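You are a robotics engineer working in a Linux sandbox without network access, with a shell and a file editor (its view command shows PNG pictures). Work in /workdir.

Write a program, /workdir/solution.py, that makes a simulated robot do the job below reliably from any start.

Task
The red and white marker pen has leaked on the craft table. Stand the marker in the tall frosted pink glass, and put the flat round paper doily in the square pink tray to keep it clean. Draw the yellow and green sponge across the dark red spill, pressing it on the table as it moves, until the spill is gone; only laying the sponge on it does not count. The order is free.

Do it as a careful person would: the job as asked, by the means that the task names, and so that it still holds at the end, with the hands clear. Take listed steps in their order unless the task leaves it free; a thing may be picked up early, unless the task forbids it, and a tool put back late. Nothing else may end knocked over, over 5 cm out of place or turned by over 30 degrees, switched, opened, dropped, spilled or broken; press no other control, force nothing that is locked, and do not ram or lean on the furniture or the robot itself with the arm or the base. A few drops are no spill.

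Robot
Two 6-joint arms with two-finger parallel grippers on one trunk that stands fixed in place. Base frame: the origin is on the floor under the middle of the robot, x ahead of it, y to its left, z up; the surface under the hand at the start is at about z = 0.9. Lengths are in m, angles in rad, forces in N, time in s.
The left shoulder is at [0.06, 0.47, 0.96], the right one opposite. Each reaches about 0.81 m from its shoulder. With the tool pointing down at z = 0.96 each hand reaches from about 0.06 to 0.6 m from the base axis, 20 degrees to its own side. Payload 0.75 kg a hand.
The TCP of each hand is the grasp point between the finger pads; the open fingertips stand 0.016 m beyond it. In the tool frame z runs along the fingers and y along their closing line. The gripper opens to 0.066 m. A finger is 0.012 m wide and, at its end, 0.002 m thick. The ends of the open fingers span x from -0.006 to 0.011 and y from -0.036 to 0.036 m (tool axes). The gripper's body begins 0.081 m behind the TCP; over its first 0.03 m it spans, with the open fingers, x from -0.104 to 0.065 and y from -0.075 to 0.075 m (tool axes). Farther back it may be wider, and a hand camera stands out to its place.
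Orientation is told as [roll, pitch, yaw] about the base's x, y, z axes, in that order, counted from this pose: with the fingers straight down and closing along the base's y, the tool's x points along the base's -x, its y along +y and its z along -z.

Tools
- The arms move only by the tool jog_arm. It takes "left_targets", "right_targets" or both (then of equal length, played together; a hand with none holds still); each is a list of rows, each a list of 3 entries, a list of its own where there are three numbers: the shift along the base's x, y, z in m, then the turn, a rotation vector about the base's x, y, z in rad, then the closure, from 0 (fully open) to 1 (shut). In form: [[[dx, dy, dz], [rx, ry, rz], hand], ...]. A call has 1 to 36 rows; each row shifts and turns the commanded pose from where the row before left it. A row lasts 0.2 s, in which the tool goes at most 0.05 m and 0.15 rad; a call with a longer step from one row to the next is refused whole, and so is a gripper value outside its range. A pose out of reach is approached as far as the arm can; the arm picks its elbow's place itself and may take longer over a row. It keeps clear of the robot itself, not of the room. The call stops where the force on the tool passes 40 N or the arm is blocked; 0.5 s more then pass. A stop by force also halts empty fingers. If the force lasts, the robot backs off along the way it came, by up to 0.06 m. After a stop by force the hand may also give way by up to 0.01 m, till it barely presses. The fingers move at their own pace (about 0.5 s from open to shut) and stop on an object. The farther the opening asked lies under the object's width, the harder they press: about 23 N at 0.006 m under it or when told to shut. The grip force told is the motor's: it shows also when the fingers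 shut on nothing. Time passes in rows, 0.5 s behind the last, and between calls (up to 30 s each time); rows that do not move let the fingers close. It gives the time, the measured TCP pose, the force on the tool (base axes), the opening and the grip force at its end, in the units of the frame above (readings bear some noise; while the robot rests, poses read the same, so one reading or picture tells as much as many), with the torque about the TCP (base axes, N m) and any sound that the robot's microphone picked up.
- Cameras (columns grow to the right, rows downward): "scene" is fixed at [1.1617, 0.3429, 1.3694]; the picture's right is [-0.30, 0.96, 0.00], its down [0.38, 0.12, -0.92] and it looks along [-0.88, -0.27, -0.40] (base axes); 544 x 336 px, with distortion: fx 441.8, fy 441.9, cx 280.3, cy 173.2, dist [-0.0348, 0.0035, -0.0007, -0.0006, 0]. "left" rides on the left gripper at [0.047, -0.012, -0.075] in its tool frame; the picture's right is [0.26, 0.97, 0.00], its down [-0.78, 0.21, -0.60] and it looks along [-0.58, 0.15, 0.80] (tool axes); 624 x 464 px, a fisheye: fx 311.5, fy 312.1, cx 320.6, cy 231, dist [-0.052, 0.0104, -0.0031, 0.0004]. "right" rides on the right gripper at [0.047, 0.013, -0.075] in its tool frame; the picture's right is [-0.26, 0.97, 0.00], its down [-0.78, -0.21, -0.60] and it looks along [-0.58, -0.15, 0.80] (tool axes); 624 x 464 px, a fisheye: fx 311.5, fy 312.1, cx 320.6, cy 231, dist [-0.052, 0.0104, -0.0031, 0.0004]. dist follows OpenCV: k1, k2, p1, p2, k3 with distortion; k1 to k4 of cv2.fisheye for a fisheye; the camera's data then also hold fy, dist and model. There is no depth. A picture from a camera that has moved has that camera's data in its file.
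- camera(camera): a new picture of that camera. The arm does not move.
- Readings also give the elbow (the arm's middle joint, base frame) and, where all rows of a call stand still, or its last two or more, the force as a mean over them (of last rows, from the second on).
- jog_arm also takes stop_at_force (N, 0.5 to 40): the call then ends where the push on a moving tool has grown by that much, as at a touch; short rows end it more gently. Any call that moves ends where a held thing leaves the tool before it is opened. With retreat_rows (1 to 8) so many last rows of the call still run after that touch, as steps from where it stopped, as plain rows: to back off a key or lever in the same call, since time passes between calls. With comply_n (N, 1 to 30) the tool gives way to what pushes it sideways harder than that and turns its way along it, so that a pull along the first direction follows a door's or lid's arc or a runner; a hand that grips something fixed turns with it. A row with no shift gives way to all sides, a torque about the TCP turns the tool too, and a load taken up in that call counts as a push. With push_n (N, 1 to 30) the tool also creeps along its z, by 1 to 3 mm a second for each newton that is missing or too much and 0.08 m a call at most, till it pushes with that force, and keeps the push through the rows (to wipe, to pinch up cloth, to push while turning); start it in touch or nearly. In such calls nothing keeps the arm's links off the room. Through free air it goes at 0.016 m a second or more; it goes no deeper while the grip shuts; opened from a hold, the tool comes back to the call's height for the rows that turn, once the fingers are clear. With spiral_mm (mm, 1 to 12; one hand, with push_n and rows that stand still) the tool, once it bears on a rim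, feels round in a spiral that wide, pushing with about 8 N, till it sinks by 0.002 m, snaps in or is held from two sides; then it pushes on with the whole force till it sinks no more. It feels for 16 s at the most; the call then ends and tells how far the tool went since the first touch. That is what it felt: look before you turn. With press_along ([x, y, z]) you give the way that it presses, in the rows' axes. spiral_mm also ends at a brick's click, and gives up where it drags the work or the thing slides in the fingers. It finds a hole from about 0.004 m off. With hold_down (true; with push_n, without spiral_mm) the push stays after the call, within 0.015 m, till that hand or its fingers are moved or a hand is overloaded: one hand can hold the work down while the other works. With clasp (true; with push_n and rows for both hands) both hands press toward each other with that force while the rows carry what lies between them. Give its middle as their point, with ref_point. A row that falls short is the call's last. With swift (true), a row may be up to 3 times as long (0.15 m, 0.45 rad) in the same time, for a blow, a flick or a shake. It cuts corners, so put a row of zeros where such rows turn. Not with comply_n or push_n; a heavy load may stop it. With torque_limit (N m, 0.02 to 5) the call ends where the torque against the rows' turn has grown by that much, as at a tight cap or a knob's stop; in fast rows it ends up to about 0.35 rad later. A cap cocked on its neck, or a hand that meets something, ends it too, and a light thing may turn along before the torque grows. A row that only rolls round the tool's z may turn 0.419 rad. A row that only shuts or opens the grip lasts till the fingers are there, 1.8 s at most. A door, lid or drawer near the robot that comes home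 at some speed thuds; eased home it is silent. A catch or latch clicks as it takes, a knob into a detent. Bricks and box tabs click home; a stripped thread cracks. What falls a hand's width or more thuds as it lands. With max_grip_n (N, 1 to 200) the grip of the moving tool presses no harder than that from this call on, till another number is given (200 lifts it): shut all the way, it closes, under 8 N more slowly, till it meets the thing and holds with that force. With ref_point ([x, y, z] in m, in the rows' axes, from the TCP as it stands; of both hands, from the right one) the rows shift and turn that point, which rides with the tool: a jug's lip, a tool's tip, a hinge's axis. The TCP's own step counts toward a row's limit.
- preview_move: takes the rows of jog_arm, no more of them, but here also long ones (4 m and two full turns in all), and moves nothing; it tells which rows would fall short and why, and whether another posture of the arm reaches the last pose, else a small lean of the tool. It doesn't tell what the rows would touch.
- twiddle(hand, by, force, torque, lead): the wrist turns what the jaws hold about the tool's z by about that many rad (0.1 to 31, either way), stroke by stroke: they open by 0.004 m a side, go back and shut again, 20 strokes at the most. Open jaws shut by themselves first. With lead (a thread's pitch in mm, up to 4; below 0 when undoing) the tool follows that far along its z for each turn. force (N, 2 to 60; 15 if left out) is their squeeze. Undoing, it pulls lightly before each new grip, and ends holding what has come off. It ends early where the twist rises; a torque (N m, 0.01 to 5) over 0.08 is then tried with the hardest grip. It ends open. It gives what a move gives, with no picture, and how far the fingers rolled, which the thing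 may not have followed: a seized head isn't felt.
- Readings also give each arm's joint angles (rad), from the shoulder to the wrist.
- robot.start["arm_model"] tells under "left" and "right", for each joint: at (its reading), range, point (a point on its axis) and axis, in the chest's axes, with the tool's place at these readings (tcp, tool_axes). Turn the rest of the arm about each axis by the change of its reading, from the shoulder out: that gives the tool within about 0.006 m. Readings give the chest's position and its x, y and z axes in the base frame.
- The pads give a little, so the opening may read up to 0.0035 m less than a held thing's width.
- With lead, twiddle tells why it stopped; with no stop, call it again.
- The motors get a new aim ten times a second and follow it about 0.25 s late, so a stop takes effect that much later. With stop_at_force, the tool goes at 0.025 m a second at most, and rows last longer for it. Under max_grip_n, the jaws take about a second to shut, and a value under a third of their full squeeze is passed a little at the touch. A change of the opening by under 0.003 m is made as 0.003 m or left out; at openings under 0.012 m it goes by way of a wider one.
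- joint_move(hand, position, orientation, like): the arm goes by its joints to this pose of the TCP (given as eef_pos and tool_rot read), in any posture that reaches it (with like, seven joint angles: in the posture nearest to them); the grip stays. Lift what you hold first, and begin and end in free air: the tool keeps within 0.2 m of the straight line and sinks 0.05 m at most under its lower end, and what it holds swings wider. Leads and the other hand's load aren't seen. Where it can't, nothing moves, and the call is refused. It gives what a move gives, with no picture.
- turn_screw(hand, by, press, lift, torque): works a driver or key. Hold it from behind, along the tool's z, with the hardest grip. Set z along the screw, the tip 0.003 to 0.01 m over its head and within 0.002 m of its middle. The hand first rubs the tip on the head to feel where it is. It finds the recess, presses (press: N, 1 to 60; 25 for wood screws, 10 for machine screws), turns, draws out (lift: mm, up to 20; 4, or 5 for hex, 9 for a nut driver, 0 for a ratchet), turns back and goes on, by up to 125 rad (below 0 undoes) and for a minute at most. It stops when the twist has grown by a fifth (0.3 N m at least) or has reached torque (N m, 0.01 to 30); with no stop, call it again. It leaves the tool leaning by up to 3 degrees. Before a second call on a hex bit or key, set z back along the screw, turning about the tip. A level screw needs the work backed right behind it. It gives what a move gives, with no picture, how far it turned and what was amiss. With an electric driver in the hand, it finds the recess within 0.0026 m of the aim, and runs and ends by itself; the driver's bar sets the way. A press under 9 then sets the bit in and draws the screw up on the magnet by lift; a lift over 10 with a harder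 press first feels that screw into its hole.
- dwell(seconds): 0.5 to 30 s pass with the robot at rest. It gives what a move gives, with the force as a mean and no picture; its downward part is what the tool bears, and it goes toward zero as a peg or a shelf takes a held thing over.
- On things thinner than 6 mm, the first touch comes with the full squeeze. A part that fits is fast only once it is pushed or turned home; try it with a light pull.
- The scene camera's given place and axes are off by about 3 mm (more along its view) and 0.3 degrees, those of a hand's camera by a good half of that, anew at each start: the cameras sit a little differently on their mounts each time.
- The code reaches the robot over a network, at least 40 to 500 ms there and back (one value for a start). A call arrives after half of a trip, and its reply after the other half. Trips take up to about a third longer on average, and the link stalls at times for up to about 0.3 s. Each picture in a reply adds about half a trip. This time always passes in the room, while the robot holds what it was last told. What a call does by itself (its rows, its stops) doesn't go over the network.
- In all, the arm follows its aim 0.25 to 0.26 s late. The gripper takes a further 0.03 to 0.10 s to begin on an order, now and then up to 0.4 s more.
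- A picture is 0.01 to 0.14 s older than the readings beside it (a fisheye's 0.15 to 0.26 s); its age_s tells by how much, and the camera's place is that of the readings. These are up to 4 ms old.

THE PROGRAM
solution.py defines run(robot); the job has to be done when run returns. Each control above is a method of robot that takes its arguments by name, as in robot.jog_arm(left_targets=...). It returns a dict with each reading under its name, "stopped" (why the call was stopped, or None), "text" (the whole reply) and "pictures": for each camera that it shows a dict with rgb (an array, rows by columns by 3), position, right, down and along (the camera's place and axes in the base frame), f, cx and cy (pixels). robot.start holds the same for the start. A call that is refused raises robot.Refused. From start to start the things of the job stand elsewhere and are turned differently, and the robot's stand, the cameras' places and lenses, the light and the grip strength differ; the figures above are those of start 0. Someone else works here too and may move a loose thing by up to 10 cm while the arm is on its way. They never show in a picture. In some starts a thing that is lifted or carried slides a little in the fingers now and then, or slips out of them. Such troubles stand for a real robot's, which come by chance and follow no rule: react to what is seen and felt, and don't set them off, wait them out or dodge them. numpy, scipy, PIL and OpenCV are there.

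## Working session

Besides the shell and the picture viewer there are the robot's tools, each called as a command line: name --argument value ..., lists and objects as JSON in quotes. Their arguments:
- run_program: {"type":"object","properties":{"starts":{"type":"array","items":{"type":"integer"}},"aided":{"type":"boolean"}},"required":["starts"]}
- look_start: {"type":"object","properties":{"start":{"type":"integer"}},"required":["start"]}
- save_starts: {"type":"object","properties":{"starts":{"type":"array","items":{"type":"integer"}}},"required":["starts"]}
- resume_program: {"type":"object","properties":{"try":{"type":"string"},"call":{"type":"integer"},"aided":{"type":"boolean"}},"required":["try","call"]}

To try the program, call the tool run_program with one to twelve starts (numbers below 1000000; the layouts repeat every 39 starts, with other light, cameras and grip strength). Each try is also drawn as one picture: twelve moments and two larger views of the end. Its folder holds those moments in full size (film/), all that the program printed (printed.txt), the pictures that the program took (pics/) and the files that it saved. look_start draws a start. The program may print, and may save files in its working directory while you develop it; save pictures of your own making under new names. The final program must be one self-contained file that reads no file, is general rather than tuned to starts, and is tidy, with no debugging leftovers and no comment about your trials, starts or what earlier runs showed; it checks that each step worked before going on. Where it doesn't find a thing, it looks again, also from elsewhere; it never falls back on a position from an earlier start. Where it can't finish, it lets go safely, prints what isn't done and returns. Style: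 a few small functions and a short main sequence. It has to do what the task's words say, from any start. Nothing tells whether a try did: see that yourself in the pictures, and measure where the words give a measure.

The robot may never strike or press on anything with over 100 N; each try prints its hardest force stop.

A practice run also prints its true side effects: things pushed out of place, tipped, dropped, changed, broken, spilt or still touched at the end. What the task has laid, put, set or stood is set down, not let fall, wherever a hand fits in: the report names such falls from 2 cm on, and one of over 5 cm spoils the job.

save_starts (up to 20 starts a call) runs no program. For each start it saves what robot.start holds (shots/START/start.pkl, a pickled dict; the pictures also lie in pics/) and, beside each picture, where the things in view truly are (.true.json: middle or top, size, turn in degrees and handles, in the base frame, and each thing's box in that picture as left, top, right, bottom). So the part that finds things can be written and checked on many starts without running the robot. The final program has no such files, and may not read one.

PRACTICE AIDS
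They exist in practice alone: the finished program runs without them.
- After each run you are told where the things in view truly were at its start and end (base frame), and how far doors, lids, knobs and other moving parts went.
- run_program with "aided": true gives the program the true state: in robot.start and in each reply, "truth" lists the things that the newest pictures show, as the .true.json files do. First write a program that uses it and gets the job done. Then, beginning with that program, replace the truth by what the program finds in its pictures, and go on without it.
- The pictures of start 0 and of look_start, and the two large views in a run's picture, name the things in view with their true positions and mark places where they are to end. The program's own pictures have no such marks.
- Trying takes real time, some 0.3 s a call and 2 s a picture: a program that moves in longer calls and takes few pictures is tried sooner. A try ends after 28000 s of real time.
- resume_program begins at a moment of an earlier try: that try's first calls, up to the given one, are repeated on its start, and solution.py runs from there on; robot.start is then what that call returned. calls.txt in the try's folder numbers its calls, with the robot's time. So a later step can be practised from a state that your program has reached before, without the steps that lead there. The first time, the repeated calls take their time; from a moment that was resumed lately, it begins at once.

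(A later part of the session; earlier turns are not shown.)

```bash
cd /workdir; cat src/d_steps.py; cat src/z_log.py src/x_e15.py src/x_lib.py; cat mock.py sq.sh
```

```text
# ---------------------------------------------------------------- picking up and setting down

OPENINGS = {"marker": 0.045, "tray": 0.035}  # before and after the grip


def marker_grips(marker, behind=0.0):
    """Grips so far behind the marker's middle, leaning toward either end."""
    for end, askew, lean in itertools.product((0, 1), (0, -0.12, 0.12, -0.25, 0.25), np.arange(0.15, 0.9, 0.1)):
        axes = attitude(marker.yaw + end * np.pi + askew, lean)
        position = marker.place - behind * toward(marker.yaw + end * np.pi) - axes @ (0.003, 0, FINGERTIP - 0.008)
        position[2] = TABLE + 0.003 - (axes @ (0.011, 0, FINGERTIP))[2]
        yield Option(position, axes, -0.06 * axes[:, 2], -0.05 * end - 1.2 * abs(askew) - 0.4 * abs(lean - 0.45))


def tray_grips(tray, doily):
    """Pinches on a wall, best on the doily's side: lifted there, the tray does not drag the doily along."""
    for side, along, lean in itertools.product(range(4), (-1, 1), (0.0, 0.15, 0.3, 0.45)):
        out = tray.yaw + side * np.pi / 2
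        axes = attitude(out + along * np.pi / 2, lean)
        position = tray.place + 0.096 * toward(out) + 0.008 * UP - axes @ (0.011, 0, FINGERTIP)
        facing = toward(out) @ toward(bearing(doily.place - tray.place))
        yield Option(position, axes, 0.07 * UP, min(facing, 0.6) - 0.2 * lean)


def pick(table, arm, name, grips):
    """Close the fingers on a thing, by the best of its grips."""
    table.find(arm, name)
    arm.open(OPENINGS[name])
    position, axes = table.approach(arm, name, grips)
    arm.settle(position + 0.025 * UP, axes, within=0.002)
    arm.settle(position, axes, step=0.01)
    thing, (half_length, half_width, height, _) = table.things[name], SIZES[name]
    table.homes.setdefault(name, thing)
    spine = line(half_width - half_length, half_length - half_width, 11)[:, None] * toward(thing.yaw)
    arm.take(name, thing.place + height / 2 * UP + spine, min(half_width, 0.03))


def set_down(table, arm, goal):
    position, axes = carried(*arm.source, table.things[arm.held], goal)
    if arm.held == "tray":
        arm.settle(arm.source[0] + 0.014 * UP, within=0.004, step=0.01)
    else:
        table.travel(arm, position + 0.03 * UP, axes, lowest=0.96)
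    arm.settle(position + 0.014 * UP, axes, within=0.004, step=0.015)
    arm.settle(position, axes, step=0.01)
    table.let_go(arm, OPENINGS[arm.held])
    arm.shift(0.07 * UP)
    arm.open()


def move_thing(table, name, goal):
    """Set a thing at another place, with the arm that does it best."""
    def grips(arm, thing):
        options = marker_grips(thing) if name == "marker" else tray_grips(thing, table.things["doily"])
        return [grip for grip in options if ease(arm.side, *carried(grip.position, grip.axes, thing, goal)) > 0]

    arm = max(table.arms, key=lambda each: table.rate(each, grips(each, table.things[name]), name)[0])
    pick(table, arm, name, lambda thing: grips(arm, thing))
    set_down(table, arm, goal)
    if not table.find(arm, name).is_near(goal, 0.03, 0.35):
        raise Failed(f"the {name} did not stay where it was set")


def tray_home(table):
    """Put the tray back where it was, if it has been handled."""
    if "tray" in table.homes and not table.find(table.left, "tray").is_near(table.homes["tray"], 0.03, 0.35):
        move_thing(table, "tray", table.homes["tray"])


# ---------------------------------------------------------------- the marker

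PEN_HALF, PEN_GRIP = 0.0675, 0.054  # from the pen's middle to its ends, and to where it is gripped
GLASS_TOP, GLASS_FLOOR = TABLE + 0.115, TABLE + 0.009

# A held pen in the tool's axes: its free end, and the way from the fingers to that end.
Pen = namedtuple("Pen", "tip way")


def end_grips(marker):
    return marker_grips(marker, PEN_GRIP)


def pen_in_hand(table, arm):
    """See by its red ends and pale barrel how the pen sits in the fingers, in which it may have swung or slid."""
    view, marker, (start, first), (position, axes) = arm.look(), table.things["marker"], arm.source, arm.pose()
    capward = -np.sign(marker.local(start)[0])
    pivot = first.T @ (marker.place + 0.009 * UP - PEN_GRIP * capward * toward(marker.yaw) - start) * (1, 0, 1)
    swings, slides = np.mgrid[-0.4:1.3:0.01, -0.014:0.02:0.001].reshape(2, -1, 1)
    ways = Rotation.from_rotvec(swings * (0, 1, 0)).apply(first.T @ toward(bearing(np.cross(first[:, 1], UP))))
    middles, faces = pivot + (PEN_GRIP + slides) * ways, np.cross((0, 1, 0), ways)
    faces *= np.sign(faces @ (view.mount[0] - pivot))[:, None]

    # Marks along the side that faces the camera and past its end, then one on the gripped end and one beside it.
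    marks = np.arange(-0.0665, 0.085, 0.002)
    parts = [marks > PEN_HALF, (capward * marks > 0.024) | (capward * marks < -0.059), True]
    rosy, pale = np.r_[np.select(parts, (-0.5, 1, -0.25)), 4, -4], np.r_[np.select(parts, (-0.2, 0, 0.25)), 0, 0]
    along, across = np.r_[marks, -PEN_HALF, -PEN_HALF], np.r_[np.full(len(marks), 0.007), -0.006, -0.012]
    points = middles[:, None] + along[:, None] * ways[:, None] + across[:, None] * faces[:, None]
    seen = {kind: 2 * view.sample(share, position + points @ axes.T) - 1 for kind, share in colours(view.rgb).items()}
    fits = (seen["rosy"] @ rosy + np.minimum(seen["frosted"], -seen["rosy"]) @ pale) / np.abs([rosy, pale]).sum()
    best = np.argmax(fits - 0.15 * swings[:, 0] ** 2)
    pen = Pen(middles[best] + PEN_HALF * ways[best], ways[best])
    dev("pen", round(fits[best], 2), swings[best].round(2), slides[best].round(3), "mid", position + axes @ middles[best], (axes @ pen.way).round(2), dev_truth("marker"))
    if fits[best] < 0.45 or not arm.holding():
        raise Failed("the marker is not seen in the hand")
    arm.load = [(*(pen.tip - back * pen.way), 0.012) for back in line(0.007, 0.128, 11)]
    return pen


def upright(heading, pen):
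    """Tool axes at which the held pen points straight down."""
    return attitude(heading, np.arctan2(pen.way[2], -pen.way[0]) - np.pi / 2)


def insertions(glass, pen):
    """Poses with the pen in the glass; on the way in, the glass shows in the gap between the fingers."""
    for heading in np.arange(0, 2 * np.pi, 0.2):
        axes = upright(heading, pen)
        position = at_height(glass.place, GLASS_FLOOR + 0.006) - axes @ pen.tip
        offset = 0.125 * UP + 0.04 * axes[:, 1] - 0.04 * toward(heading)
        yield Option(position, axes, offset, min(ease("right", position + offset, axes), 0.4))


def hang_over_glass(table, arm):
    """Bring the held pen upright over the glass; returns the pose at which it is in."""
    pen = pen_in_hand(table, arm)
    _, axes = table.approach(arm, "glass", lambda glass: insertions(glass, pen))
    heading, mouth = bearing(np.cross(axes[:, 1], UP)), at_height(table.things["glass"].place, GLASS_TOP + 0.015)
    for _ in range(4):
        aimed, axes = pen, upright(heading, pen)
        if ease(arm.side, mouth - axes @ pen.tip, axes) < -0.05:
            break
        arm.settle(mouth - axes @ pen.tip, axes, within=0.002)
        pen = pen_in_hand(table, arm)
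        if np.linalg.norm(pen.tip - aimed.tip) < 0.004:
            return at_height(mouth, GLASS_FLOOR + 0.006) - axes @ pen.tip, axes
        arm.shift(0.03 * UP)
    raise Failed("the marker does not hold still in the fingers")


def marker_stands(table, arm):
    """Whether the marker's red end shows just above the glass from two sides; from a third it may glare."""
    place, sightings = table.things["glass"].place, 0
    for view in table.looks(arm, place + 0.08 * UP):
        top = match("standing marker", [view], place - 0.015, place + 0.015)
        dev("top", top)
        sightings += top.fit > 0.3
        if sightings == 2:
            table.things["marker"] = Thing("standing marker", place)
            return True
    return False


def stand_marker(table):
    arm = table.right
    if table.things["glass"].gap(table.things["marker"].place) < 0.06 and marker_stands(table, arm):
        return
    if table.rate(arm, end_grips(table.things["marker"]), "marker")[0] < 0.25:
        handy = table.free_place("marker", lambda goal: table.rate(arm, end_grips(goal), "marker")[0] > 0.5)
        move_thing(table, "marker", handy)
    table.find(arm, "glass", least=2)
    pick(table, arm, "marker", end_grips)
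    arm.shift(0.06 * UP)
    position, axes = hang_over_glass(table, arm)
    position[2] = max(position[2], GLASS_TOP + 0.018)
    arm.settle(position + 0.06 * UP, axes, within=0.004)
    arm.settle(position, axes, within=0.004)
    table.let_go(arm, 0.04)
    arm.shift(-0.05 * axes[:, 2] + 0.03 * UP)
    arm.shift(0.06 * UP)
    arm.open()
    if not marker_stands(table, arm):
        raise Failed("the marker does not stand in the glass")


# ---------------------------------------------------------------- the sponge and the spill

FINGER_GAP = 0.026  # between the fingertips that press on the sponge
RUB = 0.04  # how far the sponge is to travel over each bit of ink


def waypoints(start, goal, pitch):
    count = int(np.linalg.norm(goal.place - start.place) / pitch) + 2
    places, yaws = np.linspace(start.place, goal.place, count), np.linspace(start.yaw, goal.yaw, count)
    return [Thing(start.name, place, yaw) for place, yaw in zip(places, yaws)]


def on_doily(table):
    return table.things["sponge"].gap(table.things["doily"].place) < DOILY_RADIUS + 0.005


def train(table, pose):
    """The sponge at this pose and, while it lies on the doily, the doily, which may cling to it and follow."""
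    doily = Thing("doily", carried(table.things["doily"].place, np.eye(3), table.things["sponge"], pose)[0])
    return [pose, doily] if on_doily(table) else [pose]


def way_is_free(table, sponge, goal):
    """Whether the sponge can go straight to the goal, pushing nothing aside and taking the doily over no ink."""
    def gaps(things):
        points = np.concatenate([thing.footprint() for thing in things])
        return ([other.gap(points).min() - 0.012 for other in table.others(*(thing.name for thing in things))]
                + [doily.gap(table.ink).min(initial=1) - 0.003 for doily in things[1:]])

    least = np.minimum(np.subtract(gaps(train(table, sponge)), 0.001), 0)
    return all(np.all(gaps(train(table, pose)) >= least) for pose in waypoints(sponge, goal, 0.03)[:0:-1])


def sponge_presses(table, arm, sponge, goal):
    """Poses from which two fingertips draw the sponge to the goal; pressed behind its middle, it does not roll."""
    spot = sponge.place - 0.025 * toward(bearing(goal.place - sponge.place) - (goal.yaw - sponge.yaw) / 2)
    for heading, lean in itertools.product(sponge.yaw + np.arange(24) * np.pi / 12, (0.15, 0.3, 0.45, 0.6, 0.75)):
        axes = attitude(heading, lean)
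        tips = spot + np.outer((-1, 1), (FINGER_GAP / 2 + 0.002) * axes[:, 1])
        if sponge.gap(tips).max() < -0.003 and tips[:, 0].min() > table.edge + 0.008:
            position = spot + 0.0255 * UP - axes @ (0.009, 0, FINGERTIP)
            poses = [carried(position, axes, sponge, pose) for pose in waypoints(sponge, goal, 0.03)]
            slack = min(ease(arm.side, *pose) for pose in (poses[-1], poses[len(poses) // 2]))
            if slack > 0.05 and table.room(arm, poses, "sponge") > 0.008:
                yield Option(position, axes, 0.05 * UP, min(slack, 0.25) - 0.3 * lean)


def drawing_arm(table, sponge, goal):
    """The arm that can best draw the sponge straight to the goal, if either can."""
    if not way_is_free(table, sponge, goal):
        return None
    worths = [table.rate(arm, sponge_presses(table, arm, sponge, goal), "sponge")[0] for arm in table.arms]
    return table.arms[np.argmax(worths)] if max(worths) > -np.inf else None


def stroke(table, arm, goal):
    """Press the sponge on the table and draw it to the goal; returns the poses that it was seen to go between."""
    arm.open()
    position, axes = table.approach(arm, "sponge", lambda sponge: sponge_presses(table, arm, sponge, goal))
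    sponge = table.things["sponge"]
    table.homes.setdefault("sponge", sponge)
    if not way_is_free(table, sponge, goal):
        return sponge, sponge
    arm.open(FINGER_GAP)
    arm.settle(position + 0.025 * UP, axes, within=0.002)
    arm.settle(position, axes, within=0.002, step=0.008)
    for pose in waypoints(sponge, goal, 0.025)[1:]:
        arm.move(*carried(position, axes, sponge, pose), step=0.012)
        dev("drag", pose.place[:2].round(3), dev_truth("sponge"))
    arm.shift(0.06 * UP)
    arm.open()
    moved = {thing.name: thing for thing in train(table, goal)}
    table.things.update(moved)
    table.find(arm, "sponge")
    if "doily" in moved:
        table.find(table.nearer_arm(moved["doily"].place), "doily")
    return sponge, table.things["sponge"]


def draw_sponge(table, goal):
    """Draw the sponge to the goal, straight or round a corner."""
    for _ in range(5):
        sponge = table.things["sponge"]
        if sponge.is_near(goal, 0.015, 0.3):
            return
        aside = toward(bearing(goal.place - sponge.place) + np.pi / 2)
        corners = [Thing("sponge", (sponge.place + goal.place) / 2 + distance * sign * aside, goal.yaw)
                   for distance in (0.03, 0.06, 0.09, 0.13) for sign in (1, -1)]
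        for stop in (goal, *(corner for corner in corners if corner.place[0] > table.edge + 0.05)):
            arm = drawing_arm(table, sponge, stop)
            if arm and (stop is goal or drawing_arm(table, stop, goal)):
                stroke(table, arm, stop)
                break
        else:
            raise Failed("there is no way to draw the sponge along")
    raise Failed("the sponge does not follow the fingers")


def sponge_home(table):
    """Draw the sponge back to where it was, but not over the table's edge."""
    if "sponge" in table.homes:
        home = table.homes["sponge"]
        table.find(table.nearer_arm(table.things["sponge"].place), "sponge")
        inward = np.clip(table.edge + 0.01 - home.footprint()[:, 0].min(), 0, 0.02)
        draw_sponge(table, Thing("sponge", home.place + (inward, 0, 0), home.yaw))


def rubbing(start, goal, points):
    """How far the sponge travels over each of these points on a stroke."""
    covered = [pose.gap(points) < -0.007 for pose in waypoints(start, goal, 0.01)]
    return np.mean(covered, axis=0) * np.linalg.norm(goal.place - start.place)


def best_stroke(table, ink, wanted):
    """The arm and the goal of the stroke that gives the ink most of the rubbing it wants, and can be undone."""
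    sponge = table.things["sponge"]
    home = table.homes.get("sponge", sponge)
    yaw = home.yaw + sum(angle(doily.place - home.place, doily.place - table.spill.mean(axis=0))
                         for doily in train(table, home)[1:])  # a doily that clings is kept behind the sponge
    places = grid(ink.min(axis=0) - 0.06, ink.max(axis=0) + 0.06, 0.015).reshape(-1, 3)
    goals = [Thing("sponge", place, yaw) for place in places if place[0] > table.edge + 0.05]

    def worth(goal):
        gain = np.minimum(rubbing(sponge, goal, ink), wanted).sum() / wanted.sum()
        return gain - 0.3 * np.linalg.norm(goal.place - sponge.place) if gain else -1

    for goal in sorted(goals, key=worth, reverse=True):
        arm = drawing_arm(table, sponge, goal)
        if arm and drawing_arm(table, goal, sponge):
            return arm, goal
    raise Failed("there is no way to draw the sponge to the spill")


def stains(table):
    """The points round the spill's place that show ink, looked at from two sides."""
    low, high = table.spill.min(axis=0), table.spill.max(axis=0)
    views = list(itertools.islice(table.looks(table.nearer_arm(low + high), (low + high) / 2), 2))
    spots = ink_spots(views, low - 0.05, high + 0.05, table.others("glass", "doily"))
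    dev("stains", [(len(s), s.mean(axis=0)[:2].round(3).tolist()) for s in spots])
    return np.concatenate([np.zeros((0, 3)), *spots])


def wipe_spill(table):
    """Draw the sponge to and fro until it has passed over all the ink, take it away, and look."""
    table.find(table.nearer_arm(table.things["sponge"].place), "sponge")
    table.ink = ink = stains(table)[::3]
    wanted = np.full(len(ink), RUB)
    for _ in range(8):
        if len(table.ink):
            wanted = np.maximum(wanted - rubbing(*stroke(table, *best_stroke(table, ink, wanted)), ink), 0)
            table.ink = ink[wanted > RUB / 2]
    sponge_home(table)
    if len(stains(table)):
        raise Failed("some of the spill is left")


def tidy_up(table):
    tray_home(table)
    sponge_home(table)


# ---- development logging (not part of the final program)
import pickle as _pk, time as _tm
np.set_printoptions(precision=4, suppress=True, linewidth=200)
LOG = []; TRUTH = {}; SPY = []
class Spy:
    def __init__(s, robot):
        s.r = robot; s.start = robot.start; s.Refused = robot.Refused; s.n = 0; s.arms = []; s.calls = open('moves.txt', 'w'); s.note(robot.start); SPY.append(s)
    def note(s, r):
        for t in r.get('truth', []) or []:
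            o = TRUTH.get(t['name'])
            if o and t['name'] in _NAMES.values() and np.linalg.norm(np.subtract(o['centre'], t['centre'])) > 0.008 and not any(_NAMES.get(a.held) == t['name'] for a in s.arms):
                print('   # MOVED', t['name'], o['centre'], t['centre'], o.get('yaw', ''), t.get('yaw', ''), file=s.calls)
            TRUTH[t['name']] = t
    def __getattr__(s, name):
        def call(**k):
            r = getattr(s.r, name)(**k); s.n += 1; s.note(r)
            if name == 'camera':
                pic = {a: b for a, b in r['pictures'][k['camera']].items() if a != 'rgb'}
                arm = [a for a in s.arms if a.side == k['camera']]
                LOG.append(dict(n=s.n, cam=k['camera'], pic=pic, truth=dict(TRUTH), reading={a: b for a, b in arm[0].reading.items() if a != 'pictures'} if arm else None,
                                errors=[a.errors.copy() for a in s.arms], load=list(arm[0].load) if arm else [], things={k: (t.name, t.place.copy(), t.yaw) for k, t in TABLES[0].things.items()}))
                _pk.dump(LOG, open('log.pkl', 'wb'))
                print(s.n, 'camera', k['camera'], file=s.calls, flush=True)
            elif name == 'jog_arm':
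                h = 'left' if 'left_targets' in k else 'right'
                a = [a for a in s.arms if a.side == h][0]; old = a.reading; a.reading = r; p, R = a.pose(); a.reading = old
                print(s.n, h[0], f"t={r['time_s']:.1f}", len(k[h + '_targets']), p, R[:, 2].round(2), 'F', r[h + '_contact_force'], 'w', r[h + '_grip_width'], r[h + '_finger_force'],
                      r['stopped'] or '', r.get('sound', ''), file=s.calls, flush=True)
            return r
        return call
_init = Arm.__init__
def _spy_init(self, robot, side):
    _init(self, robot, side)
    if isinstance(robot, Spy): robot.arms.append(self)
Arm.__init__ = _spy_init
TABLES = []
_tinit = Table.__init__
def _spy_tinit(self, robot): _tinit(self, robot); TABLES.append(self)
Table.__init__ = _spy_tinit
if 'run' in globals():
    _run = run
    def run(robot): _run(Spy(robot))
_NAMES = {'marker': 'marker pen', 'standing marker': 'marker pen', 'sponge': 'sponge', 'tray': 'doily tray', 'doily': 'flat paper doily', 'glass': 'frosted glass'}
def dev_truth(name):
    t = TRUTH.get(_NAMES.get(name))
    return '' if not t else f"true {t['centre']} {t.get('yaw', '')} {t.get('tilt', '')}"
def dev_doily():
    d, t = TRUTH.get('flat paper doily'), TRUTH.get('doily tray')
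    return '' if not d else f"{(np.array(d['centre']) - [*t['centre'][:2], 0.9]).round(3)} top {d['top_z']} open {d['lies_open']} z {[c[2] for c in d['own_corners']]}"
def dev(what, *a):
    if a and isinstance(a[0], Thing):
        t = a[0]; a = (t.name, *a[1:], f"fit {t.fit:.2f}", t.place[:2].round(3), f"{np.degrees(t.yaw):.0f}", dev_truth(t.name))
    print('   #', what, *a, file=SPY[0].calls if SPY else None, flush=True)

def run(robot):
    table = embedded(robot); table.find(table.right, "sponge"); table.find(table.left, "doily")
    table.things["marker"] = Thing("standing marker", table.things["glass"].place)
    free_doily(table); state('freed')
    table.ink = table.ink[:0]
    try: put_doily(table)
    except Failed as e: print(e)
    state('laid'); print(dev_doily()); scene(table)
    table.clear_hands()

def tr(name): return np.array(TRUTH[_NAMES[name]]['centre'])
def syaw():
    c = np.array(TRUTH['sponge']['corners']); d = c[1] - c[0]; e = c[3] - c[0]
    return bearing(d if np.linalg.norm(d) > np.linalg.norm(e) else e)
def state(tag, *arms):
    s, d = tr('sponge'), tr('doily'); g = Thing('sponge', s, syaw()).gap(at_height(d, TABLE)) - 0.085
    print(tag, 'sp', s, round(np.degrees(syaw()) % 180), 'do', d, TRUTH['flat paper doily']['top_z'], f'gap {g:.3f}', *[f"{a.side[0]} {a.pose()[0].round(3)} F {a.reading[a.side + '_contact_force']} w {a.width()}" for a in arms])
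def apart(a, pa, Aa, b, pb, Ab):
    m, r = bulk(a, pa, Aa); n, q = bulk(b, pb, Ab)
    return np.min(np.linalg.norm(m[:, None] - n, axis=2) - r[:, None] - q)
def scene(table): table.left.robot.camera(camera='scene')
def side_grips(sponge, depth=0.024, along=0.0, away=np.zeros(3)):
    for end, lean in itertools.product((0, 1), (0.0, 0.15, 0.3, 0.45)):
        axes = attitude(sponge.yaw + end * np.pi, lean)
        yield Option(sponge.place + along * toward(sponge.yaw) + (0.032 - depth) * UP - axes @ (0.003, 0, FINGERTIP), axes, 0.07 * UP, -0.3 * lean - 2 * axes[:, 2] @ away)
def quiet(f, *a, **k):
    try: f(*a, **k)
    except Failed as e: print('   !', str(e)[:80])
"""planner check with a perfect kinematic robot and true places"""
from off import *
from dev import truth
from scipy.spatial.transform import Rotation as Rot
import io,contextlib,os
N={'marker':'marker pen','sponge':'sponge','tray':'doily tray','doily':'flat paper doily','glass':'frosted glass'}
def tyaw(t):
    if 'yaw' in t: return np.radians(t['yaw'])
    c=np.array(t['corners']); e=[c[1]-c[0]+c[2]-c[3],c[2]-c[1]+c[3]-c[0]]; e=max(e,key=lambda v:np.linalg.norm(v[:2])); return np.arctan2(e[1],e[0])
def one(arg):
    s,seed=arg
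    S=lib('a_core','b_find','c_plan','d_steps','e_doily','x_main'); notes=[]; log=[]
    S.dev=lambda *a: log.append(a); S.dev_truth=lambda n:''; S.dev_doily=lambda:''
    class Rb:
        class Refused(Exception): pass
        def __init__(r):
            r.p={k:np.array([0.28,0.45*v,1.2]) for k,v in S.SIDES.items()}; r.R={k:S.attitude(0) for k in S.SIDES}; r.w={k:0.066 for k in S.SIDES}; r.start=r.read(); r.worst=(9,); r.n=0; r.tight=(9,)
        def read(r):
            d={'stopped':None}
            for k in S.SIDES: d[k+'_eef_pos']=r.p[k].copy(); d[k+'_tool_rot']=Rot.from_matrix(r.R[k]@S.attitude(0).T).as_euler('xyz'); d[k+'_grip_width']=r.w[k]; d[k+'_contact_force']=[0,0,0]
            return d
        def jog_arm(r,**k):
            (key,rows),=k.items(); h=key.split('_')[0]; r.n+=1; arm=T.arms[h=='right']
            for sh,sp,c in rows:
                assert np.linalg.norm(sh)<=0.05 and np.linalg.norm(sp)<=0.15
                r.p[h]=r.p[h]+sh; r.R[h]=Rot.from_rotvec(sp).as_matrix()@r.R[h]; r.w[h]=0.066*(1-c)+(0.0016 if c==1 or abs(0.066*(1-c)-0.012)<1e-6 else 0)
                q=S.inverse(h,r.p[h],r.R[h]); e=min(1.4-abs(q[1]),q[2]-0.5,2.9-q[2],3.0-abs(q[3]),q[4]-0.1,2.25-q[4],3.05-abs(q[5]))
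                if e<r.worst[0]: r.worst=(round(e,2),h,r.p[h].round(2),q.round(1))
                m,rad=S.bulk(arm,r.p[h],r.R[h])
                for n in ('glass',):
                    g=np.min(T.things[n].gap(m)-rad)
                    if g<r.tight[0] and not (np.linalg.norm((r.p[h]-T.things[n].place)[:2])<0.06 and r.p[h][2]>1.02): r.tight=(round(g,3),r.p[h].round(2))
            return r.read()
    rb=Rb(); T=S.Table(rb); tr=truth(s)
    for n,k in N.items(): T.things[n]=S.Thing(n,tr[k]['centre'],0 if n in('doily','glass') else tyaw(tr[k]))
    d=T.things['doily'].place; T.edge=d[0]-0.15; c=d+(0.085,-0.16,0); g=S.grid(c-0.06,c+0.06,0.004).reshape(-1,3); T.spill=g[np.hypot((g-c)[:,0]/0.055,(g-c)[:,1]/0.039)<1]
    T.ink=T.spill; caught=s in (3,8,34,35,37,38); tag=''; g=S.grid((0.2,-0.8),(0.85,0.8),0.005).reshape(-1,3); T.clutter=np.concatenate([T.spill,g[(g[:,1]>d[1]+0.42)|(g[:,1]<d[1]-0.66)|(np.linalg.norm(g-d-(0.33,0.04,0),axis=1)<0.05)|(np.linalg.norm(g-d-(0.2,-0.5,0),axis=1)<0.09)]])
    if seed:
        rng=np.random.default_rng(seed*100+s); n=rng.choice(list(N))
        for _ in range(200):
            t=S.Thing(n,T.things[n].place+rng.uniform(0.05,0.1)*S.toward(rng.uniform(0,6.3)),T.things[n].yaw+rng.uniform(-.5,.5)*(n in S.SYMMETRY))
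            f=t.footprint()
            if f[:,0].min()>T.edge+0.01 and f[:,1].max()<d[1]+0.42 and f[:,1].min()>d[1]-0.66 and t.gap(T.spill).min()>0 and all(o.gap(f).min()>0.02 for o in T.others(n,*(['tray'] if n=='doily' else ['doily'] if n=='tray' else []))): T.things[n]=t; tag=f'{n}@{t.place[:2].round(2)}'; break
    S.Arm.look=lambda a:None
    S.Table.refit=lambda t,n,v,r:t.things[n]
    def laid(t): t.things['doily']=S.Thing('doily',t.things['tray'].place); return True
    S.doily_in_tray=laid
    S.Table.survey=lambda t,lower=0:(_ for _ in ()).throw(S.Failed('no lookout'))
    def pen(table,arm):
        marker,(start,first)=table.things['marker'],arm.source; along=first.T@(-np.sign(marker.local(start)[0])*S.toward(marker.yaw)); pivot=first.T@(marker.place+0.009*S.UP-start)-S.PEN_GRIP*along
        return S.Pen(pivot+(S.PEN_GRIP+S.PEN_HALF)*along,along)
    S.pen_in_hand=pen; st={'ink':True}
    def stands(table,arm):
        n=len(list(table.looks(arm,table.things['glass'].place+0.08*S.UP)))
        if n<2: notes.append(f'glass looks {n}')
        if table.things['glass'].gap(table.things['marker'].place)<0: table.things['marker']=S.Thing('standing marker',table.things['glass'].place); return True
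    S.marker_stands=stands
    def stains(table):
        n=len(list(table.looks(table.nearer_arm(c),c)))
        if n<2: notes.append(f'spill looks {n}')
        r=table.spill if st['ink'] else []; st['ink']=False; return r
    S.stains=stains
    fn=S.move_thing
    def w(t,name,goal): notes.append(f"{name}{(goal.place-t.things[name].place)[:2].round(2)}"); fn(t,name,goal)
    S.move_thing=w
    fs=S.stroke
    def w2(t,arm,goal):
        notes.append(arm.side[0]+(f'{goal.place[:2].round(2)}' if 'L' in os.environ else '')); old=t.things['doily']; r=fs(t,arm,goal)
        if not caught: t.things['doily']=old
        return r
    S.stroke=w2
    S.print=lambda *a:None
    for step in (S.stand_marker,S.free_doily,*[S.put_doily,S.wipe_spill][::-1 if caught else 1],S.tidy_up):
        if step is S.wipe_spill: notes.append('W')
        if step is S.put_doily: notes.append('D')
        try: step(T)
        except S.Failed as e: notes.append(f'FAIL {step.__name__}: {e}'); T.clear_hands()
    route=[l[1][1].round(2) for l in log if l[0]=='route']
    return f"{s:2d} {tag} calls {rb.n} y{route[-1:]} {''.join(n if len(n)==1 else f' {n} ' for n in notes)} | limit {rb.worst if rb.worst[0]<0.05 else rb.worst[0]} glass {rb.tight if rb.tight[0]<0.015 else rb.tight[0]}".replace('np.float64','').replace('array','')
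if __name__=='__main__':
    from multiprocessing import Pool
    for l in Pool(2).imap(one,[(s,int(k)) for k in sys.argv[1:] for s in ([int(x) for x in os.environ['L'].split(',')] if 'L' in os.environ else range(39))]): print(l,flush=True)
#!/bin/bash
# sq.sh run from to : compact log by call number
f=$(ls -d runs/$1 | tail -1)/moves.txt
grep -v "MOVED wooden\|MOVED pink tum" $f | awk -v a=$2 -v b=$3 '{ if ($1 ~ /^[0-9]+$/) n=$1; if (n>=a && n<=b) print }' | sed 's/; the commanded pose is now the measured one//; s/stopped in row//; s/ t=[0-9.]*//; s/  */ /g; s/\[ /[/g; s/, / /g' | grep -E "${4:-.}" | cut -c1-${5:-135}
```

```bash
cd /workdir; ls runs | tail -8; ls -d runs/038*; for d in runs/038*; do echo $d; cat $d/printed.txt | cut -c1-200; done; cat ed.py
```

```text
036_start34
036_start38
037_start34
037_start38
038_start3
038_start34
038_start35
038_start38
runs/038_start3
runs/038_start34
runs/038_start35
runs/038_start38
runs/038_start3
The doily clings to the sponge: the two are moved together, and the sponge stays on the tray's rim
freed sp [ 0.294 -0.087  0.917] 91 do [0.339 0.    0.901] 0.905 gap -0.039
laid sp [0.331 0.136 0.935] 19 do [0.422 0.123 0.906] 0.919 gap -0.045
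[-0.002  0.003  0.006] top 0.919 open 1.0 z [0.904, 0.904, 0.919, 0.906]
runs/038_start34
The doily clings to the sponge: the two are moved together, and the sponge stays on the tray's rim
freed sp [ 0.322 -0.094  0.916] 137 do [ 0.412 -0.036  0.9  ] 0.903 gap -0.011
the left arm stopped: stopped in row 4 (left hand): the held thing left the tool; the commanded pose is now the measured one
laid sp [ 0.29  -0.027  0.917] 98 do [ 0.398 -0.038  0.9  ] 0.905 gap -0.010
[-0.142 -0.228  0.   ] top 0.905 open 1.0 z [0.9, 0.9, 0.903, 0.9]
runs/038_start35
The doily clings to the sponge: the two are moved together, and the sponge stays on the tray's rim
freed sp [ 0.277 -0.069  0.916] 69 do [0.38  0.003 0.9  ] 0.902 gap -0.011
the sponge could not be drawn to the table's edge
laid sp [ 0.24  -0.076  0.916] 30 do [ 0.363 -0.061  0.9  ] 0.902 gap -0.012
[-0.041 -0.358  0.   ] top 0.902 open 1.0 z [0.9, 0.9, 0.9, 0.9]
runs/038_start38
The doily clings to the sponge: the two are moved together, and the sponge stays on the tray's rim
freed sp [ 0.322 -0.057  0.916] 21 do [0.428 0.001 0.9  ] 0.903 gap -0.010
laid sp [0.385 0.297 0.938] 174 do [0.501 0.301 0.906] 0.919 gap -0.015
[ 0.009 -0.005  0.006] top 0.919 open 1.0 z [0.904, 0.907, 0.916, 0.904]
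def sub(f,a,b):
    f=f'/workdir/src/{f}.py'; s=open(f).read(); assert s.count(a)==1,(f,a,s.count(a)); open(f,'w').write(s.replace(a,b))
def between(f,a,b,new):
    f=f'/workdir/src/{f}.py'; s=open(f).read(); i=s.index(a); j=s.index(b,i) if b else len(s); open(f,'w').write(s[:i]+new+s[j:])
```

```bash
cd /workdir; wc -l runs/038_start34/moves.txt; ./sq.sh 038_start34 0 200 . 170 | tail -42; echo; ./sq.sh 038_start35 0 200 'drag|fit|best' 150 | tail -50
```

```text
127 runs/038_start34/moves.txt
 # MOVED sponge [0.318 -0.084 0.916] [0.304 -0.053 0.916] 
62 r 3 [0.3162 -0.0817 0.9415] [0.06 -0.14 -0.99] F [-7.1 -19.5 -0.1] w 0.0258 0.1 
 # drag [0.305 -0.052] true [0.304 -0.053 0.916] 
 # MOVED flat paper doily [0.411 -0.035 0.9] [0.4 -0.037 0.9] 
 # MOVED sponge [0.304 -0.053 0.916] [0.292 -0.029 0.916] 
63 r 3 [0.2964 -0.0598 0.9424] [0.03 -0.15 -0.99] F [-6.9 -19.8 -0.3] w 0.0258 0.1 
 # drag [0.294 -0.03 ] true [0.292 -0.029 0.916] 
64 r 4 [0.2927 -0.0556 0.9936] [0.02 -0.16 -0.99] F [-8.0 -16.7 -6.7] w 0.0258 0.0 
65 r 4 [0.2928 -0.0555 0.9951] [0.02 -0.15 -0.99] F [-8.2 -16.1 -7.8] w 0.0661 0.0 
66 r 3 [0.2862 -0.0669 1.0818] [0.01 -0.15 -0.99] F [-8.8 -19.1 -12.5] w 0.0661 0.0 
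67 r 20 [0.2831 -0.0499 1.1012] [0. 0.04 -1. ] F [13.6 26.5 13.9] w 0.0661 0.1 
68 r 2 [0.2832 -0.0499 1.1008] [0. 0.04 -1. ] F [13.3 25.3 13.2] w 0.0661 0.0 
69 camera right
 # fit sponge 1 0.13 fit 0.70 [0.293 -0.026] -82 true [0.29 -0.026 0.916] 
70 r 3 [0.373 -0.0742 1.0892] [0.12 0.16 -0.98] F [17.1 21.8 12.3] w 0.0661 0.1 
71 r 2 [0.3735 -0.0744 1.0892] [0.12 0.16 -0.98] F [15.6 21.9 11.7] w 0.0661 0.1 
72 camera right
 # fit doily 1 0.13 fit 0.81 [0.401 -0.038] 0 true [0.398 -0.038 0.9] 
73 r 1 [0.3691 -0.08 1.1319] [0.14 0.18 -0.97] F [-15.0 -18.8 -15.0] w 0.0661 0.1 
74 r 10 [0.2864 -0.4489 1.2003] [-0.01 -0. -1. ] F [7.7 -0.4 3.2] w 0.0661 0.1 
75 l 11 [0.2551 0.0505 1.1283] [0.12 -0.27 -0.96] F [-5.6 14.3 -9.4] w 0.0661 0.0 
76 l 2 [0.2554 0.0483 1.1287] [0.13 -0.28 -0.95] F [-2.4 7.7 -3.1] w 0.0661 0.0 
77 camera left
 # fit sponge 1 0.13 fit 0.70 [0.293 -0.028] -81 true [0.29 -0.026 0.916] 
78 l 3 [0.3408 0.0438 1.101 ] [0.21 -0.32 -0.92] F [-10.4 15.3 -8.5] w 0.0661 0.1 
79 l 2 [0.3423 0.0437 1.1013] [0.21 -0.32 -0.92] F [-9.1 14.2 -6.5] w 0.0661 0.0 
80 camera left
 # fit doily 1 0.13 fit 0.78 [0.402 -0.038] 0 true [0.398 -0.038 0.9] 
81 l 4 [0.3426 0.0435 1.1016] [0.21 -0.32 -0.92] F [-7.4 12.2 -5.0] w 0.0661 0.0 
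 # best 0.75 [0.2597 -0.0244 0.92 ] [0.96 -0.09 -0.25]
82 l 13 [0.193 -0.0165 1.0821] [0.96 -0.1 -0.26] F [-0.9 -2.4 5.5] w 0.0661 0.0 
83 l 3 [0.1916 -0.0183 0.9744] [0.97 -0.1 -0.24] F [-1.4 -3.0 4.1] w 0.0661 0.0 
84 l 3 [0.1895 -0.0167 0.9182] [0.97 -0.09 -0.24] F [0.1 0.0 4.0] w 0.0661 0.0 
85 l 6 [0.2549 -0.0212 0.9152] [0.96 -0.09 -0.25] F [-0.7 14.6 3.1] w 0.0661 0.0 
86 l 1 [0.2606 -0.0247 0.9183] [0.96 -0.1 -0.25] F [-1.2 13.6 2.5] w 0.0661 0.2 
87 l 4 [0.2606 -0.0262 0.9198] [0.96 -0.1 -0.25] F [0.2 2.9 1.2] w 0.0114 12.1 4 (left hand): the held thing left the tool 
88 camera scene
89 l 4 [0.2607 -0.0262 0.9198] [0.96 -0.1 -0.25] F [0.3 1.9 1.1] w 0.0365 0.1 
90 l 3 [0.2047 -0.0209 0.9231] [0.96 -0.1 -0.25] F [-0.5 -14.7 -7.2] w 0.0365 0.2 
91 l 4 [0.2044 -0.0198 0.9236] [0.96 -0.09 -0.25] F [-2.4 -16.3 -6.7] w 0.0661 0.1 
92 l 6 [0.2038 -0.0279 1.1174] [0.96 -0.1 -0.24] F [2.0 -0.7 -7.6] w 0.0661 0.0 
93 l 21 [0.2824 0.4542 1.2195] [-0.01 0.01 -1. ] F [-5.0 -0.1 -11.0] w 0.0661 0.1 

 # fit sponge 1 0.13 fit 0.77 [0.284 -0.027] 71 true [0.281 -0.027 0.916] 
 # fit doily 1 0.13 fit 0.72 [0.382 0.05 ] 0 true [0.38 0.05 0.9] 
 # fit doily 1 0.13 fit 0.72 [0.382 0.051] 0 true [0.38 0.05 0.9] 
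 # fit tray 1 0.13 fit 0.72 [0.385 0.233] -38 true [0.382 0.235 0.911] 142.0 0
 # fit tray 1 0.13 fit 0.71 [0.385 0.233] -38 true [0.382 0.235 0.911] 142.0 0
 # best 1.35 [0.4544 0.1656 0.924 ] [-0. -0. -1.]
 # fit tray 1 0 fit 0.36 [0.386 0.234] -38 true [0.382 0.235 0.911] 142.0 0
 # fit tray 1 0.05 fit 0.36 [0.386 0.234] -38 true [0.382 0.235 0.911] 142.0 0
 # fit tray 1 0.13 fit 0.74 [0.407 0.295] -37 true [0.404 0.297 0.911] 143.0 0
 # best 0.96 [0.2856 0.0043 0.9427] [0.05 0.14 -0.99]
 # fit sponge 1 0 fit 0.60 [0.286 -0.024] 73 true [0.281 -0.027 0.916] 
 # fit sponge 1 0.05 fit 0.60 [0.285 -0.024] 74 true [0.281 -0.027 0.916] 
 # drag [0.285 -0.043] true [0.28 -0.034 0.915] 
 # drag [0.284 -0.062] true [0.278 -0.059 0.915] 
 # fit sponge 1 0.13 fit 0.78 [0.279 -0.069] 69 true [0.277 -0.069 0.916] 
 # fit doily 1 0.13 fit 0.85 [0.383 0.004] 0 true [0.38 0.003 0.9] 
 # fit sponge 1 0.13 fit 0.70 [0.28 -0.07] 69 true [0.277 -0.069 0.916] 
 # fit doily 1 0.13 fit 0.83 [0.382 0.004] 0 true [0.38 0.003 0.9] 
 # best 0.96 [0.2981 -0.0531 0.9427] [-0.09 0.12 -0.99]
 # fit sponge 1 0 fit 0.64 [0.281 -0.068] 69 true [0.277 -0.069 0.916] 
 # fit sponge 1 0.05 fit 0.64 [0.281 -0.068] 70 true [0.277 -0.069 0.916] 
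 # drag [0.266 -0.069] true [0.275 -0.071 0.915] 
 # drag [0.251 -0.07 ] true [0.254 -0.075 0.916] 
 # fit sponge 1 0.13 fit 0.74 [0.248 -0.076] 33 true [0.247 -0.076 0.916] 
 # fit doily 1 0.13 fit 0.56 [0.372 -0.058] 0 true [0.37 -0.058 0.9] 
 # fit sponge 1 0.13 fit 0.68 [0.249 -0.076] 32 true [0.247 -0.076 0.916] 
 # fit doily 1 0.13 fit 0.60 [0.373 -0.058] 0 true [0.37 -0.058 0.9] 
 # best 0.96 [0.2653 -0.086 0.9427] [-0.08 0.13 -0.99]
 # fit sponge 1 0 fit 0.60 [0.25 -0.075] 32 true [0.247 -0.076 0.916] 
 # fit sponge 1 0.05 fit 0.60 [0.25 -0.075] 31 true [0.247 -0.076 0.916] 
 # drag [0.244 -0.07 ] true [0.245 -0.076 0.915] 
 # fit sponge 1 0.13 fit 0.76 [0.241 -0.076] 30 true [0.24 -0.076 0.916] 
 # fit doily 1 0.13 fit 0.57 [0.366 -0.061] 0 true [0.363 -0.061 0.9] 
 # fit sponge 1 0.13 fit 0.68 [0.242 -0.076] 30 true [0.24 -0.076 0.916] 
 # fit doily 1 0.13 fit 0.61 [0.366 -0.06 ] 0 true [0.363 -0.061 0.9] 
 # fit sponge 1 0.13 fit 0.69 [0.242 -0.076] 30 true [0.24 -0.076 0.916] 
 # fit doily 1 0.13 fit 0.60 [0.366 -0.061] 0 true [0.363 -0.061 0.9] 
```

```bash
cd /workdir; for r in 038_start38 038_start3 037_start34 037_start38; do echo $r; ./sq.sh $r 0 400 'w 0.01' 170 | awk 'NR<=3 || NR%4==0' | head -8; done; grep -l "held thing left" runs/*/moves.txt | wc -l; grep -h "held thing left" runs/0[23]*/moves.txt | sed 's/; the commanded.*//' | cut -c1-170 | tail -20
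```

```text
038_start38
90 l 4 [0.2581 -0.0627 0.9236] [0.97 0.05 -0.25] F [-0.9 -23.0 -0.9] w 0.0141 8.4 
91 l 11 [0.2587 -0.0706 1.1286] [0.97 0.03 -0.25] F [1.2 13.4 -7.0] w 0.0141 7.7 
92 l 11 [0.4498 0.3053 1.1758] [0.89 0.11 -0.45] F [9.3 -11.3 6.1] w 0.0141 8.5 
93 l 2 [0.4503 0.3064 1.1755] [0.89 0.12 -0.45] F [8.7 -10.9 5.5] w 0.0141 7.6 
98 l 3 [0.37 0.2973 1.0555] [0.89 0.1 -0.43] F [7.6 -7.4 1.7] w 0.0141 7.4 
102 l 3 [0.3415 0.2944 0.9581] [0.89 0.11 -0.43] F [0.0 -1.3 6.6] w 0.0141 7.6 
038_start3
149 l 4 [0.2077 -0.0844 0.9199] [0.95 -0.2 -0.25] F [0.7 15.9 3.8] w 0.0141 10.9 
150 l 10 [0.2073 -0.0939 1.0971] [0.95 -0.2 -0.25] F [0.6 0.9 -8.0] w 0.0144 9.9 
151 l 1 [0.2083 -0.0945 1.137 ] [0.95 -0.2 -0.25] F [1.7 7.3 -7.5] w 0.0141 11.3 
152 l 8 [0.4084 0.1223 1.1789] [0.88 -0.15 -0.45] F [6.5 -14.7 6.7] w 0.0141 10.9 
157 l 3 [0.3793 0.121 1.0872] [0.88 -0.16 -0.45] F [8.4 -13.3 2.0] w 0.0141 11.3 
161 l 3 [0.3137 0.1404 1.0324] [0.89 -0.17 -0.43] F [3.9 -2.8 5.1] w 0.0141 11.3 
037_start34
229 l 4 [0.2599 -0.0857 0.9198] [0.96 -0.15 -0.25] F [-0.7 7.9 2.7] w 0.0129 10.5 
230 l 11 [0.2612 -0.0958 1.0942] [0.96 -0.15 -0.25] F [0.1 -0.5 -7.6] w 0.0141 9.8 
231 l 3 [0.2615 -0.0802 1.188 ] [0.96 -0.15 -0.25] F [-0.3 -1.6 -5.8] w 0.0133 10.1 
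232 l 19 [0.5233 0.2279 1.1883] [0.6 -0.66 -0.46] F [12.2 -3.0 3.3] w 0.0141 9.1 
237 l 2 [0.5143 0.2179 1.104 ] [0.62 -0.66 -0.44] F [-5.8 1.3 0.8] w 0.0129 10.3 
241 l 36 [0.4677 0.2639 1.0544] [0.58 -0.68 -0.44] F [9.1 -3.4 2.1] w 0.0141 9.6 
245 l 3 [0.456 0.2827 0.9893] [0.62 -0.65 -0.43] F [1.2 -2.5 5.8] w 0.0141 9.2 
037_start38
19
94 r t=143.4 6 [ 0.2914 -0.448   1.0772] [ 0.25  0.23 -0.94] F [-1.4, 1.7, -2.4] w 0.0 25.9 stopped in row 4 (right hand): the held thing left the tool
86 r t=155.5 3 [ 0.3141 -0.1757  0.9664] [ 0.51  0.03 -0.86] F [1.3, 2.6, 2.1] w 0.0 23.7 stopped in row 3 (right hand): the held thing left the tool
209 r t=363.3 4 [ 0.2516 -0.2332  0.9703] [ 0.38 -0.21 -0.9 ] F [0.3, 3.8, 2.3] w 0.0 22.8 stopped in row 4 (right hand): the held thing left the tool
25 r t=33.5 4 [ 0.3457 -0.0632  0.9221] [-0.01 -0.01 -1.  ] F [0.5, 1.2, 0.9] w 0.0346 9.3 stopped in row 2 (right hand): the held thing left the tool
34 r t=40.4 3 [ 0.3207 -0.0055  0.9419] [ 0.26  0.08 -0.96] F [3.0, 3.8, 3.3] w 0.0104 0.0 stopped in row 3 (right hand): the held thing left the tool
25 r t=34.0 4 [ 0.3462 -0.0619  0.9219] [-0.   -0.01 -1.  ] F [-4.6, -6.0, -2.5] w 0.0448 5.7 stopped in row 2 (right hand): the held thing left the tool
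21 r t=31.0 4 [ 0.3461 -0.0628  0.9227] [-0. -0. -1.] F [0.0, 1.2, 1.1] w 0.0399 6.6 stopped in row 2 (right hand): the held thing left the tool
25 r t=34.5 4 [ 0.345  -0.0615  0.9254] [ 0.    0.01 -1.  ] F [0.0, 0.3, 1.9] w 0.0395 6.8 stopped in row 2 (right hand): the held thing left the tool
22 r t=31.5 4 [ 0.345  -0.061   0.9236] [-0.   -0.01 -1.  ] F [0.4, 1.3, 2.2] w 0.0399 7.1 stopped in row 2 (right hand): the held thing left the tool
24 r t=33.4 4 [ 0.346  -0.0615  0.9219] [-0.  0. -1.] F [0.4, 1.7, 1.4] w 0.0334 9.8 stopped in row 2 (right hand): the held thing left the tool
54 l t=69.3 3 [ 0.4267 -0.0459  0.9893] [ 0.94 -0.24 -0.23] F [-0.2, -1.8, 0.4] w 0.0015 32.7 stopped in row 3 (right hand): the held thing left the tool
53 l t=66.0 3 [ 0.4378 -0.0072  0.9531] [ 0.64 -0.75 -0.19] F [-2.0, 1.1, 1.8] w 0.0015 23.9 stopped in row 3 (right hand): the held thing left the tool
22 r t=26.9 5 [ 0.3195 -0.0045  0.9602] [ 0.26  0.07 -0.96] F [2.3, 4.4, 2.5] w 0.0522 0.1 stopped in row 5 (right hand): the held thing left the tool
49 r t=62.4 5 [ 0.342  -0.0341  0.9581] [ 0.27 -0.1  -0.96] F [-1.4, -3.2, -0.9] w 0.0519 0.1 stopped in row 5 (right hand): the held thing left the tool
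87 l t=115.2 4 [ 0.2606 -0.0262  0.9198] [ 0.96 -0.1  -0.25] F [0.2, 2.9, 1.2] w 0.0114 12.1 stopped in row 4 (left hand): the held thing left the tool
```

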